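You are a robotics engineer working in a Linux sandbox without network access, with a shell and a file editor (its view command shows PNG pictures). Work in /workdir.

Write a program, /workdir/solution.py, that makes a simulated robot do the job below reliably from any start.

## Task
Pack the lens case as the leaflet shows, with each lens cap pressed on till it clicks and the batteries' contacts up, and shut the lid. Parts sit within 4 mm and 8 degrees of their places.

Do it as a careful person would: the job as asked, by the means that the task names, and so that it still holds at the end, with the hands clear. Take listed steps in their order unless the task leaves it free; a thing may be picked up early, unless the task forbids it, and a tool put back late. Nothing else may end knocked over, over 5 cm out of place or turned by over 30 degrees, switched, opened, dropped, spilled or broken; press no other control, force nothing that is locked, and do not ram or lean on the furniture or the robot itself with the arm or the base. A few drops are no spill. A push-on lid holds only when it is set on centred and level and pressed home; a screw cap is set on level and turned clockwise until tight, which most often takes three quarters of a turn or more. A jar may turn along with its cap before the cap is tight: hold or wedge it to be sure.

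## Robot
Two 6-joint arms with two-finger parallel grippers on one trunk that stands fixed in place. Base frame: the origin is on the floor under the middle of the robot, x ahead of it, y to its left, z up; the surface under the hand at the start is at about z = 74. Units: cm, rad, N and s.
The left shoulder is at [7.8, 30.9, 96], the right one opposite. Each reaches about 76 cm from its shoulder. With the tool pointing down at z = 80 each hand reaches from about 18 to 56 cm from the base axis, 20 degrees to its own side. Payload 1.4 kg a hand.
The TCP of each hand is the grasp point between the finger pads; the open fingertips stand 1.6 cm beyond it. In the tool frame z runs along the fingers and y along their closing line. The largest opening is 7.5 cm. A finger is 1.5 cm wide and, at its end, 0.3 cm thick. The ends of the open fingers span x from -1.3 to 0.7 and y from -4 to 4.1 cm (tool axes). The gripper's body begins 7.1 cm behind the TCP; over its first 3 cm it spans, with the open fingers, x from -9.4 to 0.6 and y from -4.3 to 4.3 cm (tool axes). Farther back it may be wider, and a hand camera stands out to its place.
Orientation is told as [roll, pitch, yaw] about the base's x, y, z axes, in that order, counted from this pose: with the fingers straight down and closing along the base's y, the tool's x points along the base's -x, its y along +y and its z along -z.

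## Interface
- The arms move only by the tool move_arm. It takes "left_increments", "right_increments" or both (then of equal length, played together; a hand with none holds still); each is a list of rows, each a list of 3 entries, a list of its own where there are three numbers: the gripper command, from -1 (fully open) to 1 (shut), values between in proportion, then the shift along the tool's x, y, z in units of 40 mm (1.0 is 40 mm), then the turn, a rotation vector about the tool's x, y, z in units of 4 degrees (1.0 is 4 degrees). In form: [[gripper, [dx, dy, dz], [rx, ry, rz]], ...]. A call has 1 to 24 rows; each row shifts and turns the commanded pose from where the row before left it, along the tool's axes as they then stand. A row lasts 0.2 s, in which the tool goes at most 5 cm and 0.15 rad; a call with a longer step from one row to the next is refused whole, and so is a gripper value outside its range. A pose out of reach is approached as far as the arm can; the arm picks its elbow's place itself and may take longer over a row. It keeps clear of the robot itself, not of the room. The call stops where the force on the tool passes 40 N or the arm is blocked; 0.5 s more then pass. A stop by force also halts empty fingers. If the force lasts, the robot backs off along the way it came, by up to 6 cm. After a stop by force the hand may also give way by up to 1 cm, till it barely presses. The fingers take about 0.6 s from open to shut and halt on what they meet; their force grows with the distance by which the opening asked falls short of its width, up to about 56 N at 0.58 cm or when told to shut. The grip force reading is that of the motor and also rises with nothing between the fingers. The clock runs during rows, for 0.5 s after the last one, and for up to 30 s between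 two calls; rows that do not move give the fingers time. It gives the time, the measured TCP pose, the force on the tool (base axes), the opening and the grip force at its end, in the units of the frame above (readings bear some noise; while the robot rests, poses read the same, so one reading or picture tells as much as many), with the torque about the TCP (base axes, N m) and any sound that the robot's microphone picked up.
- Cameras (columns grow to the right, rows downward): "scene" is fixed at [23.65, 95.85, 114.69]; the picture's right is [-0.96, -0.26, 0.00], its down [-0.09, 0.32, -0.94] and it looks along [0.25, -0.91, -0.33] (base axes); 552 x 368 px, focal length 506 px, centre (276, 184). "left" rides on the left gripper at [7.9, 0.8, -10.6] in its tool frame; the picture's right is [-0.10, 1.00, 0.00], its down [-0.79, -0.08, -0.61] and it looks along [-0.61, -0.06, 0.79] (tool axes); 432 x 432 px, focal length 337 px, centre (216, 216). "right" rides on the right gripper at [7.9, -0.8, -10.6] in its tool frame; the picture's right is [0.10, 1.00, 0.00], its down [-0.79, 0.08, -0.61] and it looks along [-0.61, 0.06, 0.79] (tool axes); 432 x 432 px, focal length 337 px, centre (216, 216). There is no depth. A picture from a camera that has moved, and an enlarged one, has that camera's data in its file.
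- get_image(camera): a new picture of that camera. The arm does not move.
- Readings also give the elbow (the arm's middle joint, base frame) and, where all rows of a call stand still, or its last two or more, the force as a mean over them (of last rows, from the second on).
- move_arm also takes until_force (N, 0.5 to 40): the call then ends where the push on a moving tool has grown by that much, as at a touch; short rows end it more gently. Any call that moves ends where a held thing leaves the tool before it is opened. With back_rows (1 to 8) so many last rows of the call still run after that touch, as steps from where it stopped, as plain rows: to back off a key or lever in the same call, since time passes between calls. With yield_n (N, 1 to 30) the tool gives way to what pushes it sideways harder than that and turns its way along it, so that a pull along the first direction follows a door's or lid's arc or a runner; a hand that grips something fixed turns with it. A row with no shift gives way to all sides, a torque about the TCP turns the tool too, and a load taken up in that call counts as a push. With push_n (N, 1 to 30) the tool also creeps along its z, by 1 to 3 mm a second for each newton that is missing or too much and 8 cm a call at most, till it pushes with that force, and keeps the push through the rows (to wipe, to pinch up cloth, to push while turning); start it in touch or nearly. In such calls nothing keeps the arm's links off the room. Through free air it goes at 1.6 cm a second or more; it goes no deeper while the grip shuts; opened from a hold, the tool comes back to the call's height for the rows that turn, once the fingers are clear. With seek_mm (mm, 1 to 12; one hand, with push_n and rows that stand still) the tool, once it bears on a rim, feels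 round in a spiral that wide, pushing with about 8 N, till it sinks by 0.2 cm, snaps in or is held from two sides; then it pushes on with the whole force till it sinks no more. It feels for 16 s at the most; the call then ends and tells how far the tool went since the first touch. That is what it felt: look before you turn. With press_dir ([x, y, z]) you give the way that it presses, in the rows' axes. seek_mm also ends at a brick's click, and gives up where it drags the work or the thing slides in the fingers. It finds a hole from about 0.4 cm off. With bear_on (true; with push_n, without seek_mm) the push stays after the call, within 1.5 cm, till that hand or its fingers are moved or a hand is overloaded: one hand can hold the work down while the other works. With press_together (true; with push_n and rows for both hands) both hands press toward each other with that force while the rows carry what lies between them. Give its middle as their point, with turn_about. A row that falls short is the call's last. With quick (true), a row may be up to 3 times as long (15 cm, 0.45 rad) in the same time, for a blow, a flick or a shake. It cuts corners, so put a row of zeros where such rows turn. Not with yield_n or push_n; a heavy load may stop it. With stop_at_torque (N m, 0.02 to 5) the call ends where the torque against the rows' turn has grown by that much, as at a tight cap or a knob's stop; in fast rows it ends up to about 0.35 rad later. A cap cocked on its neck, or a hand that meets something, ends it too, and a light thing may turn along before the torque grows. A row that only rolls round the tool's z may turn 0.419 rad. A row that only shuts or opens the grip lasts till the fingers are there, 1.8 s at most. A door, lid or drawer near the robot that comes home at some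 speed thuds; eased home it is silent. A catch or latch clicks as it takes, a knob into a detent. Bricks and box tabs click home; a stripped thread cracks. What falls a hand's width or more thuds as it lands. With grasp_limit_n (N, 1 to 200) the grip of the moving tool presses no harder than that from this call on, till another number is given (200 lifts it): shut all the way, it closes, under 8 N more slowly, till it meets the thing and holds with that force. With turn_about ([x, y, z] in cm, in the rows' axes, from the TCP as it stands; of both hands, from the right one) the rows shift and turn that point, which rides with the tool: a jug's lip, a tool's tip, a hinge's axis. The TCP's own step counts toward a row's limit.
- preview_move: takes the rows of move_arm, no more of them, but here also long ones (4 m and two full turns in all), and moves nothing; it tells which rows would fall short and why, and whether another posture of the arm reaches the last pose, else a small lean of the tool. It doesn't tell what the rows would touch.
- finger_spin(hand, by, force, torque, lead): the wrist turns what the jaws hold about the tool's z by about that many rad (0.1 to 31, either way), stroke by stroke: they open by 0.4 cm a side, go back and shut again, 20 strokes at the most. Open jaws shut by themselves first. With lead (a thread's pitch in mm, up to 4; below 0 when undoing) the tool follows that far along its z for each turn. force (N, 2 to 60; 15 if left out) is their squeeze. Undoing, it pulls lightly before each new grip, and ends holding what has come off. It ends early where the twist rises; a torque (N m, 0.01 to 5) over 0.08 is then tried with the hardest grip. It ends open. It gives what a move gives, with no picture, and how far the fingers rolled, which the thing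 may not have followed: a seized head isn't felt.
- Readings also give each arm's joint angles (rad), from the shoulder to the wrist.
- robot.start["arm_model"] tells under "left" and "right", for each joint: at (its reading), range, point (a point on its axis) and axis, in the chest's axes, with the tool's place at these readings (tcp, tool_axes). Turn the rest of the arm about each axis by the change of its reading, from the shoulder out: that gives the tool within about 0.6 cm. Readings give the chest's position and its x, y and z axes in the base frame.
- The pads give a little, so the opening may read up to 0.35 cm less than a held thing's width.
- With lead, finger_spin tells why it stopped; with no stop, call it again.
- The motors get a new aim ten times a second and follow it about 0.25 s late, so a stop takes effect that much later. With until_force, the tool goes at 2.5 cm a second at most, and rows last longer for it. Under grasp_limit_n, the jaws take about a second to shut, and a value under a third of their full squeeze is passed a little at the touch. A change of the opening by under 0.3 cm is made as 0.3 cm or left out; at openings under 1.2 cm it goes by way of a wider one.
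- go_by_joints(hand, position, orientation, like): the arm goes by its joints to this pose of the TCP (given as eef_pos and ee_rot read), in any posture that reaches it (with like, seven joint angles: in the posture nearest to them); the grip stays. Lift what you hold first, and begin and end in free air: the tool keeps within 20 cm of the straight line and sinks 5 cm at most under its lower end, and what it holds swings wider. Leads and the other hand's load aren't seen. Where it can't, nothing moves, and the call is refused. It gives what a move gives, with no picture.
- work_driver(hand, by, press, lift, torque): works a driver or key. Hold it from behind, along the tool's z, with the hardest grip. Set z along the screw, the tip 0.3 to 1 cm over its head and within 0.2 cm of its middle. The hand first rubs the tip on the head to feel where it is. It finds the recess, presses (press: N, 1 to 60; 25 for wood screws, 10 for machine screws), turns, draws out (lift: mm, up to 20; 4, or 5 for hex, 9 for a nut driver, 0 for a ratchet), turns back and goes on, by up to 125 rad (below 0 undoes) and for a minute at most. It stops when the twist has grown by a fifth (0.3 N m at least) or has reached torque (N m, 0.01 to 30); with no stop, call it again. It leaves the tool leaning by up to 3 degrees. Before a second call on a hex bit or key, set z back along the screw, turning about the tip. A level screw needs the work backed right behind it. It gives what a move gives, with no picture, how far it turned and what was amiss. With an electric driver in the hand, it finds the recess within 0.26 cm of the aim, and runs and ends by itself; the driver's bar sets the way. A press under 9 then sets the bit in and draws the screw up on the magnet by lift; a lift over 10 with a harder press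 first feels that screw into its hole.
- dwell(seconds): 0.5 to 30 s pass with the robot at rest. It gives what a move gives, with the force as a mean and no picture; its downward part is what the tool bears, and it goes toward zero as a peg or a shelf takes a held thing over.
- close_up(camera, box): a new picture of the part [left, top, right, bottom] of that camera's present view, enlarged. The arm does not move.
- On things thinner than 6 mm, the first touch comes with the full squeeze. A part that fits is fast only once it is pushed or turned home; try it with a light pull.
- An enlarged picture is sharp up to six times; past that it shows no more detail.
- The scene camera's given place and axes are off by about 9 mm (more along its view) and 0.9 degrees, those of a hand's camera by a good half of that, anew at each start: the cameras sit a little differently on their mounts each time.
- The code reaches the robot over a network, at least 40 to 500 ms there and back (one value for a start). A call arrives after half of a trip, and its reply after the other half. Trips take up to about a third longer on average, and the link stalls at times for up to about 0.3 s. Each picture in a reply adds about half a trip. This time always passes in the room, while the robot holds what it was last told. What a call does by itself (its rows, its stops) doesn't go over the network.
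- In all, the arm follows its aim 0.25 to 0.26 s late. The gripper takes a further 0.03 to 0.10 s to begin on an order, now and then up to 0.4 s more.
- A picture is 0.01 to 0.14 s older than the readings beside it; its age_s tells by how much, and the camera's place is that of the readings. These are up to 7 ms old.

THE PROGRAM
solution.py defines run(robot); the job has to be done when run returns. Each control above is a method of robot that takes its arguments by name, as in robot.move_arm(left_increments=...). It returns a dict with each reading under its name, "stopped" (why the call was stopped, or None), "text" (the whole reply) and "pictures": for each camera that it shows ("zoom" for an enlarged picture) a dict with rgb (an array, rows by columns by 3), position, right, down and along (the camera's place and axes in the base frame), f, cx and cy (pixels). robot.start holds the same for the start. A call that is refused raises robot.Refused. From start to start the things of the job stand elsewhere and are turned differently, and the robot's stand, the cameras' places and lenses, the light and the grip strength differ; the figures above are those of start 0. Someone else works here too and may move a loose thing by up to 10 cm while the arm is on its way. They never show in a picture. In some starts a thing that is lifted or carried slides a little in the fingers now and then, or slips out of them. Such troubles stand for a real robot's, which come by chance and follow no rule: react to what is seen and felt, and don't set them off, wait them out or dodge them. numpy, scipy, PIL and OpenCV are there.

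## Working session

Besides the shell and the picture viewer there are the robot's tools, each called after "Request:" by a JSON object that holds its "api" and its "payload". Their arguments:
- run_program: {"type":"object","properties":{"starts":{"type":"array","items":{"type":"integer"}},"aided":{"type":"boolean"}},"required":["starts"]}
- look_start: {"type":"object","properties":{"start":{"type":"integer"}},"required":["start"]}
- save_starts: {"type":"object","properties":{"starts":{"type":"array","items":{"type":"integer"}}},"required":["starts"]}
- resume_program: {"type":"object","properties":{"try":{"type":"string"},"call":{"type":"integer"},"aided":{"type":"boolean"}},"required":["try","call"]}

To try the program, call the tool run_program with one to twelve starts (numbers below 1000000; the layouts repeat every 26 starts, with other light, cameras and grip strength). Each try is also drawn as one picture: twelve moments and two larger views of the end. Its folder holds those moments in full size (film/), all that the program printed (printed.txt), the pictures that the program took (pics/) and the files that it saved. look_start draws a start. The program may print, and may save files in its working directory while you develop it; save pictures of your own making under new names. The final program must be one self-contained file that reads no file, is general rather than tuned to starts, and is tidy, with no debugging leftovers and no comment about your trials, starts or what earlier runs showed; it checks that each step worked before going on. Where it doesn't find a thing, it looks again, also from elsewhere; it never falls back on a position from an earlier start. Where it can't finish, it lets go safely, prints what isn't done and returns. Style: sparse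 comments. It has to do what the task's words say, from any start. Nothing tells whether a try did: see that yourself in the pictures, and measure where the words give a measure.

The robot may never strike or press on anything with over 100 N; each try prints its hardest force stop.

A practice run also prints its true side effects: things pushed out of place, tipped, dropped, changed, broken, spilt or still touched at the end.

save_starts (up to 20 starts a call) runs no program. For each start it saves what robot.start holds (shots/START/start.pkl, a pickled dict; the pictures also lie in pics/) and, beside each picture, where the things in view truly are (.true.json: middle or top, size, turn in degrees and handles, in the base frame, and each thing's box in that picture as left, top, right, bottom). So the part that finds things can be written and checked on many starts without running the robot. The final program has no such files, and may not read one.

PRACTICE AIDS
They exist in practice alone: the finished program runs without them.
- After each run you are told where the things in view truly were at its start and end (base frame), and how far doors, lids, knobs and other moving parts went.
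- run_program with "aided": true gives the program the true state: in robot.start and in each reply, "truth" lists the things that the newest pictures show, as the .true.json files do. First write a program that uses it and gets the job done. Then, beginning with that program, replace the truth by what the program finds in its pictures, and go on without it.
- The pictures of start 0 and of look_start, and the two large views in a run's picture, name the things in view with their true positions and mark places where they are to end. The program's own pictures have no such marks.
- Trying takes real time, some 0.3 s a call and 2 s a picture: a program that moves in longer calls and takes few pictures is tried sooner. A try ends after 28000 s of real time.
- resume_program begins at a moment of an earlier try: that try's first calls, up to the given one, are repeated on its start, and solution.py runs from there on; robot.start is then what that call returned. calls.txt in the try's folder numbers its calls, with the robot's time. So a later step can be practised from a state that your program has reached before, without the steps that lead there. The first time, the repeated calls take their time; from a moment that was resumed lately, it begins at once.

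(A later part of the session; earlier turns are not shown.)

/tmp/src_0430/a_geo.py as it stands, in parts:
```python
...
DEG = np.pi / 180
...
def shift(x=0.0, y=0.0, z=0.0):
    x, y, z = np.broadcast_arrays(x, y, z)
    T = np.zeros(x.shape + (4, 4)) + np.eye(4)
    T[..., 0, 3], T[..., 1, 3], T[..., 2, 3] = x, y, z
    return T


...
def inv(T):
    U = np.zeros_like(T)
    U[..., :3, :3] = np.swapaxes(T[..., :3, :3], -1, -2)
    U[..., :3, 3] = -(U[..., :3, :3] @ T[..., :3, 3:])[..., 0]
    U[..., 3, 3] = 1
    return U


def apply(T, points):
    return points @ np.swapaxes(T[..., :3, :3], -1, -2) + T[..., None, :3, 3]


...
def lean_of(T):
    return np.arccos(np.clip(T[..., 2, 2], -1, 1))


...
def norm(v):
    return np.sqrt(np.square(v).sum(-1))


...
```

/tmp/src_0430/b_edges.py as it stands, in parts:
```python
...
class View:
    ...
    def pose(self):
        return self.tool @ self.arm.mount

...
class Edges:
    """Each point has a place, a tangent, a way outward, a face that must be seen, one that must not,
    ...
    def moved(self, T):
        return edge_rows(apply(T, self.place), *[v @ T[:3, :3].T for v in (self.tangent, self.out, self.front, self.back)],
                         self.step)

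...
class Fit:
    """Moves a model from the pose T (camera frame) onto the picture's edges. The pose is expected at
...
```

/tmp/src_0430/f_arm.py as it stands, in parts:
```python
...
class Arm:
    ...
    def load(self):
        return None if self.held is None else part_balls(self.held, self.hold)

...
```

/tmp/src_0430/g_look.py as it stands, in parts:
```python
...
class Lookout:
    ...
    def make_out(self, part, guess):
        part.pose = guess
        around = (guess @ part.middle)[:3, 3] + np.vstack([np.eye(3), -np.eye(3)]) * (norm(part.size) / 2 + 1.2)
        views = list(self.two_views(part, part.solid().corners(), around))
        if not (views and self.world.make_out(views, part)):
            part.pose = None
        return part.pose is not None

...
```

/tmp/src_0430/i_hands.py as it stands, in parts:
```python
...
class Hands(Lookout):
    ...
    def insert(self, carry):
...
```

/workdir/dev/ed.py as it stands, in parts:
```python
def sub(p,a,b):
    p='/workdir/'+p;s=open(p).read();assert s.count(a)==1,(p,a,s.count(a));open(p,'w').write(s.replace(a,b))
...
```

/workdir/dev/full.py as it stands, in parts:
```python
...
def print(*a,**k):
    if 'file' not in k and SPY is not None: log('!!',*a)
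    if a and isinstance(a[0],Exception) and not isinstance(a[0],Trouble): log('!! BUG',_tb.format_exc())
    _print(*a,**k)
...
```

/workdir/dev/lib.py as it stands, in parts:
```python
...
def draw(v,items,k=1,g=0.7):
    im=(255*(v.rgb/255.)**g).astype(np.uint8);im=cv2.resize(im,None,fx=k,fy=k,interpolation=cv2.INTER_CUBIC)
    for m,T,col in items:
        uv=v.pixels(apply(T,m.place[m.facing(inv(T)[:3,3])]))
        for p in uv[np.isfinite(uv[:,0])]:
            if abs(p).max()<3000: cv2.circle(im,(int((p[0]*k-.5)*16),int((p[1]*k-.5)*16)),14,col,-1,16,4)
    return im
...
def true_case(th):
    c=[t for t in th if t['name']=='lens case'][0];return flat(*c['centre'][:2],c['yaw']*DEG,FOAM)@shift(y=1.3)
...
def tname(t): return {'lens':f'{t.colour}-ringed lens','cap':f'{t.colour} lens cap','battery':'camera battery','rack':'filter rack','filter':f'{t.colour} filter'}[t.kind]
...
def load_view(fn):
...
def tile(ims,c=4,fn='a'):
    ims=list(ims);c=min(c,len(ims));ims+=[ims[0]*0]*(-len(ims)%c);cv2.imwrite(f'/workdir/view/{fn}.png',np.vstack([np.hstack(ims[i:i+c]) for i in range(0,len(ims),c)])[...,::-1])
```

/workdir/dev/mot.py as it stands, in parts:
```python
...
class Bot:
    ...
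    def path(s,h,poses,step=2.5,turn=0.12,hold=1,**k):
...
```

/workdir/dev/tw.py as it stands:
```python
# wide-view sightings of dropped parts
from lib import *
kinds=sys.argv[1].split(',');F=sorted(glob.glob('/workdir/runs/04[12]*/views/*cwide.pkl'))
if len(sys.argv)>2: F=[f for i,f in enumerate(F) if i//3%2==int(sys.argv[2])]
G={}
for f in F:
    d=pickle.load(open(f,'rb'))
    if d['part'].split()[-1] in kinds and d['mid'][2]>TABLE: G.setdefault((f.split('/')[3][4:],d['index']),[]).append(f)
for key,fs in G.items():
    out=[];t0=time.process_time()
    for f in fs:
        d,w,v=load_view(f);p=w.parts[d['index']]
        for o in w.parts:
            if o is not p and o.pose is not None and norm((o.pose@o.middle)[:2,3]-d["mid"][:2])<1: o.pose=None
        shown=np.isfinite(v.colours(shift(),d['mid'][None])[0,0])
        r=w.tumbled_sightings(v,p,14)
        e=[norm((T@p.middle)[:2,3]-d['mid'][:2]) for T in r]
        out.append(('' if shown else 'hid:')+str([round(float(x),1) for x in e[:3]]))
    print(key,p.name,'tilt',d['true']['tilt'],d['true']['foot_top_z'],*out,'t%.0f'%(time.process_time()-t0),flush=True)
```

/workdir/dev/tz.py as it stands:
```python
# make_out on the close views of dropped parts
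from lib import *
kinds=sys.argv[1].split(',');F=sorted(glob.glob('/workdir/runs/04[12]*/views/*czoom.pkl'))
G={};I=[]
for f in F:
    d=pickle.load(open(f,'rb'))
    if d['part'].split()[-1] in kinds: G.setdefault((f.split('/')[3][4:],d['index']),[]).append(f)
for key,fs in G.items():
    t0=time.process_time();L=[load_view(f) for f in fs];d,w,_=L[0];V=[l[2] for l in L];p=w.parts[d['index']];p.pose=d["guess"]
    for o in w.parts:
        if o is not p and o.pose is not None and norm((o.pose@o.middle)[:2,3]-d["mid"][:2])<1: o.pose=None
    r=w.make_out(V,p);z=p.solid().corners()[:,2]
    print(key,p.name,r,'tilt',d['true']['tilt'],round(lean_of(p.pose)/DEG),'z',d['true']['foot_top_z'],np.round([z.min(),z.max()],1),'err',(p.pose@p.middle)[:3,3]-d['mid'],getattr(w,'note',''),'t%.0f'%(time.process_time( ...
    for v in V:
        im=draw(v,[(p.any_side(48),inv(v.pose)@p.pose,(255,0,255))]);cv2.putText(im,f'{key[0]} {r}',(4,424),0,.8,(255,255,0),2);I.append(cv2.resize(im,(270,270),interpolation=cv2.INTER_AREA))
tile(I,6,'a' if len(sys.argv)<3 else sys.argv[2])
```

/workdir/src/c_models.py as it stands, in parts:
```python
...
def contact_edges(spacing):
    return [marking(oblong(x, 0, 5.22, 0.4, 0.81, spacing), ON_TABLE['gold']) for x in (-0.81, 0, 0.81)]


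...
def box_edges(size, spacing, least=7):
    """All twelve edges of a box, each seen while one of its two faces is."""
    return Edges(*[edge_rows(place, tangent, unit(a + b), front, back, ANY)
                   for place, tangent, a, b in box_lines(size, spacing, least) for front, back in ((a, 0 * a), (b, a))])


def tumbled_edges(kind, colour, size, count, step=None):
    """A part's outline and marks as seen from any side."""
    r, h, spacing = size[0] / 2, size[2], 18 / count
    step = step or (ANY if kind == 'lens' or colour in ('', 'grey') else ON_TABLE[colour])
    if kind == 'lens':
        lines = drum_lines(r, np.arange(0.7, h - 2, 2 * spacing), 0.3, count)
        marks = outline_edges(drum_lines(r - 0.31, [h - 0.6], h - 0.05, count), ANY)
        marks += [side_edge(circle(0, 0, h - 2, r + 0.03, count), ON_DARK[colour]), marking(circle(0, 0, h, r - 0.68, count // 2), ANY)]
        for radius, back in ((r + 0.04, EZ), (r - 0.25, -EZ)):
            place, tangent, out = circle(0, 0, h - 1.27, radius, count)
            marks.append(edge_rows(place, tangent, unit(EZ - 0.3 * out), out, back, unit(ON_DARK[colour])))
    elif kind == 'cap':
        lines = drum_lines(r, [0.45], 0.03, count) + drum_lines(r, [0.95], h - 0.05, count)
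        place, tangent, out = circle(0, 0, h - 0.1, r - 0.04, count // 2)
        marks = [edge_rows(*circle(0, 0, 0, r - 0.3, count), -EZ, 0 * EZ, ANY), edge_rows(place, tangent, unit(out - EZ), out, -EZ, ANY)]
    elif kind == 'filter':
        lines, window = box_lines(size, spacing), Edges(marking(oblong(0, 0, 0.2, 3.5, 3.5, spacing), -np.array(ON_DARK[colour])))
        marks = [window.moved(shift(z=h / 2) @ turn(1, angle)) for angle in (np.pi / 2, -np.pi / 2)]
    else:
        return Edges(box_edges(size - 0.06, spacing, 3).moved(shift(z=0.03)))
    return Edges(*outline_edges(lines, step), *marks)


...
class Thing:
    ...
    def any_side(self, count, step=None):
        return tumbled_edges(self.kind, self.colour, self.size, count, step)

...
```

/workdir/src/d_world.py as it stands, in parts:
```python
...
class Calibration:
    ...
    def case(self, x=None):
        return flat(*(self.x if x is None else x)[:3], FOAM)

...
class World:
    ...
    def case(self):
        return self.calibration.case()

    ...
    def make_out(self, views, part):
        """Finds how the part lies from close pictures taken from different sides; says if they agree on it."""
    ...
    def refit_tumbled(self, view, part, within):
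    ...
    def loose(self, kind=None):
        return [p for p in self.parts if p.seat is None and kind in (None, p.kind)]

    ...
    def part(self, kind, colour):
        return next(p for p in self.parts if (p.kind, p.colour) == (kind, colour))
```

```bash
cd /workdir/dev; grep -h '!!' ../runs/042*/log.txt | cut -c1-100; cat > tn.py <<'E'
# make_out on false candidates
from lib import *
F=sorted(glob.glob('/workdir/runs/03[679]*/views/*fallzoom.pkl'));G={}
for f in F:
    d=pickle.load(open(f,'rb'));G.setdefault((f.split('/')[3],d['part'],tuple(d['guess'][:3,3].round(2))),[]).append(f)
for key,fs in list(G.items())[int(sys.argv[1])::2]:
    L=[load_view(f) for f in fs];d,w,_=L[0];V=[l[2] for l in L];p=d['thing'];p.pose=d['guess'];p.seat=None
    T=d['known'].get(tname(p),[]);C=w.case@inv(true_case(d['known']['lens case']));M=[apply(C,np.array([t['centre']]))[0] for t in T]
    g=(p.pose@p.middle)[:3,3];k=int(np.argmin([norm(m[:2]-g[:2]) for m in M]));r=w.make_out(V,p)
    print(key[0],V[-1].n,p.name,'guess off %.1f'%norm(M[k][:2]-g[:2]),r,'tilt',T[k]['tilt'],round(lean_of(p.pose)/DEG),'err',(p.pose@p.middle)[:3,3]-M[k] if r else '',w.note,flush=True)
E
python tn.py 0 > /tmp/o1 & python tn.py 1 > /tmp/o2; wait; sort /tmp/o1 /tmp/o2 | cut -c1-170
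```

```text
[250 503s] !! Not done: pack the red lens, pack the yellow lens, pack the green lens, pack the white
[305 645s] !! Not done: pack the red lens, pack the yellow lens, pack the green lens, pack the white
[101 227s] !! the battery is not where it was thought to be
[241 543s] !! Not done: pack the red lens, pack the yellow lens, pack the green lens, pack the white
[197 452s] !! Not done: pack the red lens, pack the yellow lens, pack the green lens, pack the whiteTraceback (most recent call last):
  File "/workdir/dev/tn.py", line 5, in <module>
    d=pickle.load(open(f,'rb'));G.setdefault((f.split('/')[3],d['part'],tuple(d['guess'][:3,3].round(2))),[]).append(f)
                                                                              ~^^^^^^^^^
KeyError: 'guess'
Traceback (most recent call last):
  File "/workdir/dev/tn.py", line 5, in <module>
    d=pickle.load(open(f,'rb'));G.setdefault((f.split('/')[3],d['part'],tuple(d['guess'][:3,3].round(2))),[]).append(f)
                                                                              ~^^^^^^^^^
KeyError: 'guess'
```

```bash
cd /workdir/dev; sed -i "s/d=pickle.load(open(f,'rb'));G.setdefault/d=pickle.load(open(f,'rb'))\n    if 'guess' in d: G.setdefault/" tn.py; python tn.py 0 > /tmp/o1 & python tn.py 1 > /tmp/o2; wait; sort /tmp/o1 /tmp/o2 | cut -c1-170
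```

```text
037_start1 122 white lens guess off 0.6 True tilt 0 0 err [0.61  0.068 0.   ] [0.808 0.869]
037_start1 224 green lens guess off 0.8 True tilt 0 0 err [ 0.124 -0.329  0.1  ] [0.698 0.772]
037_start1 245 green lens guess off 0.4 True tilt 0 0 err [ 0.045 -0.135  0.1  ] [0.634 0.712]
037_start1 256 green lens guess off 23.5 False tilt 0 97 err  [0.297 0.311]
037_start1 262 green lens guess off 18.0 False tilt 0 49 err  [0.348 0.347]
037_start1 619 red cap guess off 0.7 True tilt 0 0 err [0.419 0.601 0.   ] [0.851 0.86 ]
037_start1 890 red cap guess off 0.6 True tilt 0 5 err [-0.238  0.886  0.654] [0.726 0.703]
039_start2 102 red cap guess off 0.5 True tilt 180 180 err [ 0.008 -0.025  0.   ] [0.933 0.97 ]
039_start2 179 orange filter guess off 0.5 False tilt 0 90 err  [0.426 0.547]
039_start2 185 orange filter guess off 2.1 True tilt 0 0 err [-0.143 -0.079  0.   ] [0.682 0.608]
039_start2 215 orange filter guess off 1.3 True tilt 0 0 err [-0.257  0.045  0.   ] [0.6   0.451]
039_start2 219 orange filter guess off 4.6 False tilt 0 167 err  [0.41  0.387]
039_start2 225 orange filter guess off 2.9 False tilt 0 56 err  [0.325 0.426]
039_start2 231 orange filter guess off 2.0 False tilt 0 46 err  [0.346 0.338]
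039_start2 240 orange filter guess off 3.3 False tilt 0 90 err  [0.237 0.203]
039_start2 244 orange filter guess off 7.4 False tilt 0 11 err  [0.137 0.201]
039_start2 248 orange filter guess off 13.0 False tilt 0 79 err  [0.203 0.27 ]
039_start2 259 orange filter guess off 2.9 False tilt 0 87 err  [0.284 0.346]
039_start2 272 orange filter guess off 5.6 False tilt 0 111 err  [0.225 0.192]
039_start2 279 orange filter guess off 6.0 False tilt 0 71 err  [0.107 0.099]
039_start2 312 orange filter guess off 2.7 True tilt 0 13 err [-0.366 -0.173  0.6  ] [0.598 0.722]
039_start2 317 orange filter guess off 6.8 False tilt 0 64 err  [0.217 0.181]
039_start2 325 orange filter guess off 1.4 True tilt 0 0 err [-0.209 -0.134  0.   ] [0.692 0.808]
039_start2 332 battery guess off 0.5 False tilt 0 0 err  (array([ 0.   , -0.005]), array([0.456, 0.494]))
039_start2 377 battery guess off 7.5 False tilt 90 118 err  (array([-0.018, -0.093]), array([0.426, 0.357]))
039_start2 384 battery guess off 1.9 False tilt 90 131 err  (array([-0.038, -0.04 ]), array([0.593, 0.467]))
039_start2 392 battery guess off 0.8 True tilt 0 0 err [0.467 0.109 0.   ] (array([-0.063,  1.579]), array([0.732, 0.74 ]))
039_start2 96 red cap guess off 0.0 True tilt 180 180 err [ 0.009 -0.089  0.   ] [0.973 0.979]
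```

```bash
cd /workdir/dev; python - <<'E'
import cv2,glob,numpy as np
def f(n): return cv2.imread(sorted(glob.glob(f'/workdir/runs/039_start2/dbg/{n:04d}*'))[0])
N=[177,179,330,332,381,384,229,231]
I=[cv2.resize(f(n),(300,300)) for n in N]
cv2.imwrite('/workdir/view/a.png',np.vstack([np.hstack(I[k:k+4]) for k in (0,4)]))
E
timeout 560 python tw.py filter > /tmp/o1 & timeout 560 python tw.py battery,cap,lens; wait; cat /tmp/o1
```

```text
('start31', 11) battery tilt 90 [74.0, 77.8] [7.1, 10.9, 0.1] [14.2, 11.1, 1.2] [7.2, 14.1, 12.2] t23
('start31', 12) battery tilt 90 [74.0, 77.6] [2.5, 2.8, 19.4] [5.1, 3.2, 2.5] [20.8, 2.4, 2.3] t26
('start31', 0) red lens tilt 0 [74.0, 78.8] [0.2, 0.4] [0.3, 0.4] [0.3, 0.3, 8.8] t58
('start33', 11) battery tilt 90 [74.0, 76.2] [5.2, 16.4, 0.4] [15.1, 1.0, 19.5] [4.6, 0.4, 17.8] t22
('start33', 12) battery tilt 0 [74.0, 79.2] [0.3, 2.7, 5.2] [0.3, 12.0, 6.5] [0.2, 11.9, 7.9] t23
('start33', 4) red cap tilt 0 [74.0, 75.4] [0.6, 0.4] [0.1, 0.1] [0.3, 0.3] t38
('start33', 2) green lens tilt 0 [74.0, 79.5] [0.2, 0.2, 8.8] [0.8, 2.2, 0.4] [0.4] t57
('start35', 11) battery tilt 90 [74.0, 77.8] [0.6] [17.6] [] t28
('start35', 12) battery tilt 90 [74.0, 76.2] [0.3] [3.2, 8.7, 0.3] [1.1, 1.9] t21
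('start35', 6) green cap tilt 0 [74.0, 75.4] [0.4, 0.3] [0.1, 0.1] [0.3, 0.2] t27
('start35', 1) yellow lens tilt 0 [74.0, 79.2] [0.2, 0.3, 10.5] [0.2, 0.2] [0.3, 0.1] t42
('start38', 11) battery tilt 0 [74.0, 79.2] [0.5, 20.3, 0.4] [0.4, 0.8, 14.1] [0.2, 3.4, 0.1] t14
('start38', 5) yellow cap tilt 0 [74.0, 75.4] [1.0, 0.4, 0.9] [1.1, 12.7, 1.0] [0.3, 0.5] t19
('start38', 3) white lens tilt 90 [73.7, 78.6] [1.8, 4.2, 10.2] [0.6, 11.1, 5.1] [0.2, 11.9] t35
('start44', 6) green cap tilt 180 [74.0, 75.4] [0.7, 0.3, 0.4] [0.2, 0.2] [0.6, 0.5, 0.4] t19
('start44', 2) green lens tilt 0 [74.0, 79.5] [0.2, 0.1, 1.6] [1.2, 0.9, 4.8] [0.2, 0.1, 11.4] t32
('start31', 8) orange filter tilt 90 [74.0, 74.8] [0.8] [0.7] [0.5] t16
('start31', 9) blue filter tilt 90 [74.0, 74.8] [0.5] [0.4] [0.3] t23
('start31', 10) grey filter tilt 90 [77.6, 78.4] [0.5, 5.7, 9.0] [0.0, 11.6] [10.1, 13.4, 4.6] t28
('start33', 8) orange filter tilt 90 [77.6, 78.4] [0.1] [0.3, 7.0] [] t20
('start33', 9) blue filter tilt 90 [74.0, 74.8] [0.1] [8.4] [7.0] t20
('start33', 10) grey filter tilt 90 [74.0, 74.8] [0.2, 15.2, 19.8] [0.3, 18.8, 20.5] [0.4, 20.7] t26
('start35', 8) orange filter tilt 0 [74.6, 79.6] hid:[16.9] [] [] t21
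('start35', 9) blue filter tilt 90 [74.0, 74.8] [0.3] [0.2, 3.0] [0.7, 0.7] t22
('start35', 10) grey filter tilt 90 [74.0, 79.0] [21.9] hid:[22.1] hid:[22.2] t29
('start38', 8) orange filter tilt 90 [74.0, 79.0] [19.4, 2.3] [0.7] [0.2] t19
('start38', 9) blue filter tilt 88 [77.6, 78.6] [0.2, 1.0, 9.6] [0.7] [0.1] t21
('start38', 10) grey filter tilt 90 [77.6, 78.4] [1.5, 10.0, 7.0] [0.2, 9.9, 3.5] [0.1, 5.0, 10.8] t31
('start44', 8) orange filter tilt 90 [74.0, 74.8] [0.3] [1.4, 1.6] [0.1] t19
('start44', 9) blue filter tilt 90 [74.0, 74.8] [0.1] [0.5] [0.4] t19
('start44', 10) grey filter tilt 90 [77.6, 78.4] [0.2, 10.7, 3.0] hid:[8.8, 12.1, 15.8] [3.7, 11.8, 5.9] t27
```

View /workdir/view/a.png

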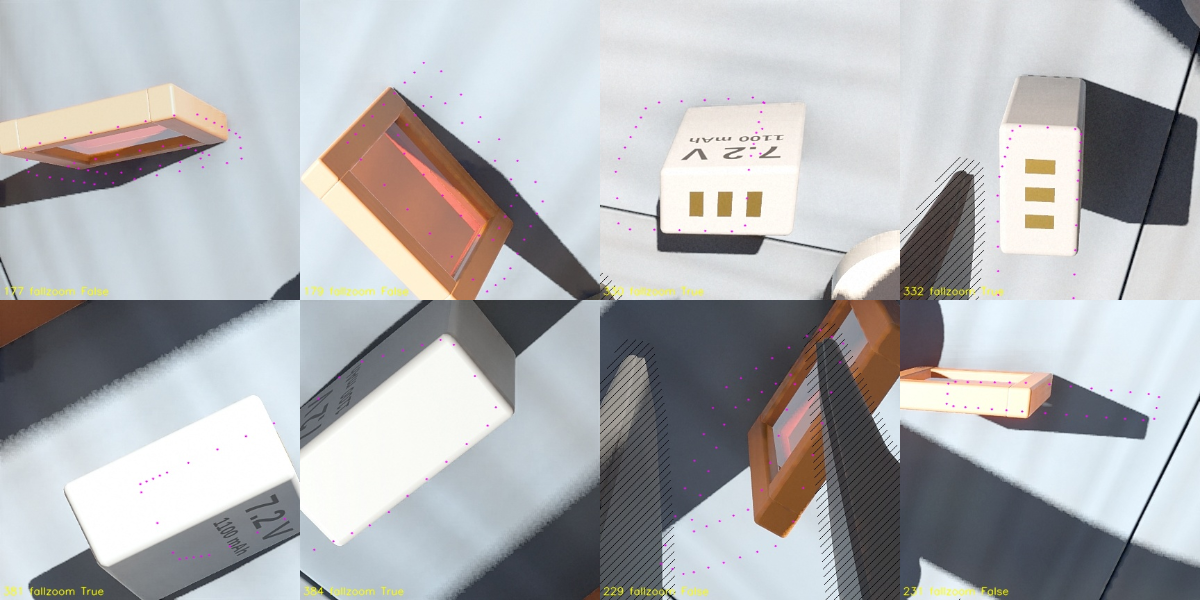

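```bash
cd /workdir; cat > /tmp/e.py <<'E'
import sys;sys.path.insert(0,'/workdir/dev')
from ed import *
sub('src/c_models.py','''        return Edges(box_edges(size - 0.06, spacing, 3).moved(shift(z=0.03)))
''','''        return Edges(box_edges(size - 0.06, spacing, 3).moved(shift(z=0.03)), *contact_edges(spacing)[:3 * (count > 12)])
''')
sub('src/g_look.py','(norm(part.size) / 2 + 1.2)','(norm(part.size) / 2 + 2.2)')
E
python /tmp/e.py; cd dev; cat > t.py <<'E'
from lib import *
I=[]
for f in sorted(glob.glob('/workdir/runs/039*/views/*refitT.pkl')):
    d,w,v=load_view(f);p=d['thing']
    if not p.period: continue
    if p.kind=='battery': p=min(w.loose('battery'),key=lambda b:not b.tumbled)
    old=Fit.__init__
    def init(s,*a,**k): old(s,*a,**k);v.last=s
    Fit.__init__=init;r=w.refit_tumbled(v,p,1.2);Fit.__init__=old;fit=v.last
    print(v.n,p.name,r is not None,round(fit.support,2),fit.count,fit.world[:3,3]-p.pose[:3,3])
    I.append(cv2.resize(draw(v,[(p.any_side(48),fit.pose,(255,0,255))]),(300,300)))
tile(I,5)
E
python t.py; python tn.py 0 | grep battery & python tn.py 1 | grep battery; wait; python tz.py battery b
```

```text
170 orange filter True 0.86 61 [-0.126 -0.08   0.043]
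188 orange filter True 0.91 53 [ 1.027 -0.005  0.056]
194 orange filter True 0.91 61 [0.028 0.036 0.015]
283 battery True 0.9 73 [ 0.101 -0.064 -0.054]
300 battery True 0.95 77 [ 0.111 -0.222  0.077]
335 battery True 1.0 53 [-0.182  1.561  0.111]
349 battery True 0.86 51 [-0.569 -0.568  0.147]
353 battery True 1.0 23 [-0.191  0.019  0.162]
368 battery True 0.98 58 [-0.151 -0.135  0.145]
039_start2 377 battery guess off 7.5 False tilt 90 118 err  (array([-0.018, -0.093]), array([0.357, 0.306]))
039_start2 392 battery guess off 0.8 True tilt 0 0 err [0.464 0.085 0.   ] (array([ 1.63 , -0.063]), array([0.785, 0.824]))
039_start2 332 battery guess off 0.5 False tilt 0 0 err  (array([ 0.   , -0.002]), array([0.394, 0.398]))
039_start2 384 battery guess off 1.9 False tilt 90 131 err  (array([ 0.026, -0.042]), array([0.52 , 0.372]))
('start31', 11) battery True tilt 90 90 z [74.0, 77.8] [74.  77.8] err [-0.153 -0.095  0.   ] (array([ 0.346, -0.054]), array([0.515, 0.794])) t4
('start31', 12) battery False tilt 90 0 z [74.0, 77.6] [73.2 78.4] err [-0.188  0.246  0.   ] (array([0.13, 0.  ]), array([0.428, 0.541])) t4
('start33', 11) battery True tilt 90 90 z [74.0, 76.2] [74.  76.2] err [ 0.288 -0.259  0.   ] (array([ 1.163, -0.079]), array([0.451, 0.896])) t3
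('start33', 12) battery True tilt 0 0 z [74.0, 79.2] [74.  79.2] err [ 0.085 -0.126  0.   ] (array([ 1.68 , -0.094]), array([0.81, 0.78])) t4
('start35', 11) battery True tilt 90 90 z [74.0, 77.8] [74.  77.8] err [ 0.133 -0.112  0.   ] (array([-0.175,  0.281]), array([0.675, 0.549])) t4
('start35', 12) battery True tilt 90 90 z [74.0, 76.2] [74.  76.2] err [0.139 0.169 0.   ] (array([-0.07 ,  0.972]), array([0.538, 0.529])) t4
('start38', 11) battery True tilt 0 0 z [74.0, 79.2] [74.  79.2] err [-0.128 -0.199  0.   ] (array([1.807, 0.049]), array([0.916, 0.847])) t4
```

View /workdir/view/a.png

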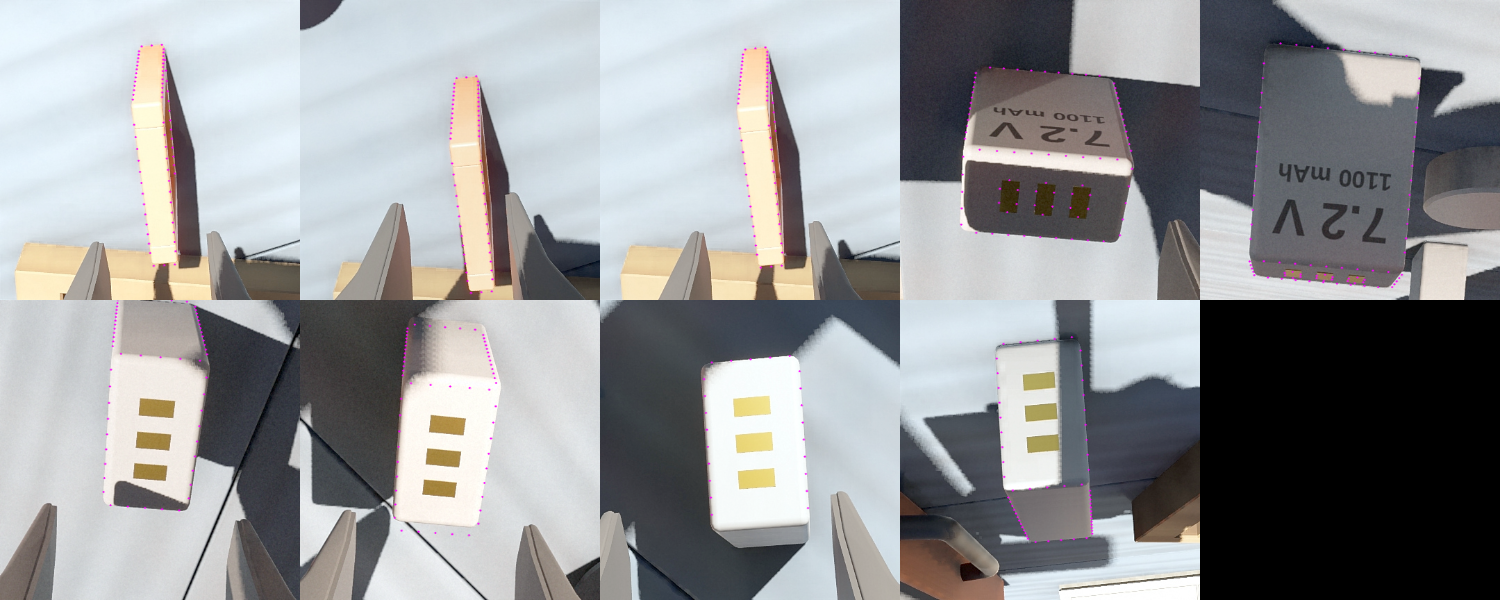

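```bash
cd /workdir; wc -l src/*; grep -n "self.note" -r src; ls runs | tail -5
```

```text
   162 src/a_geo.py
   227 src/b_edges.py
   301 src/c_models.py
   428 src/d_world.py
    35 src/e_body.py
   268 src/f_arm.py
   199 src/g_look.py
   215 src/h_plan.py
   293 src/i_hands.py
   337 src/j_job.py
  2465 total
src/j_job.py:268:                self.note_failure()
src/d_world.py:350:        self.note=np.array(scores)[:,best]
src/d_world.py:355:            self.note=marks,self.note
041_start31
042_start33
042_start35
042_start38
042_start44
```

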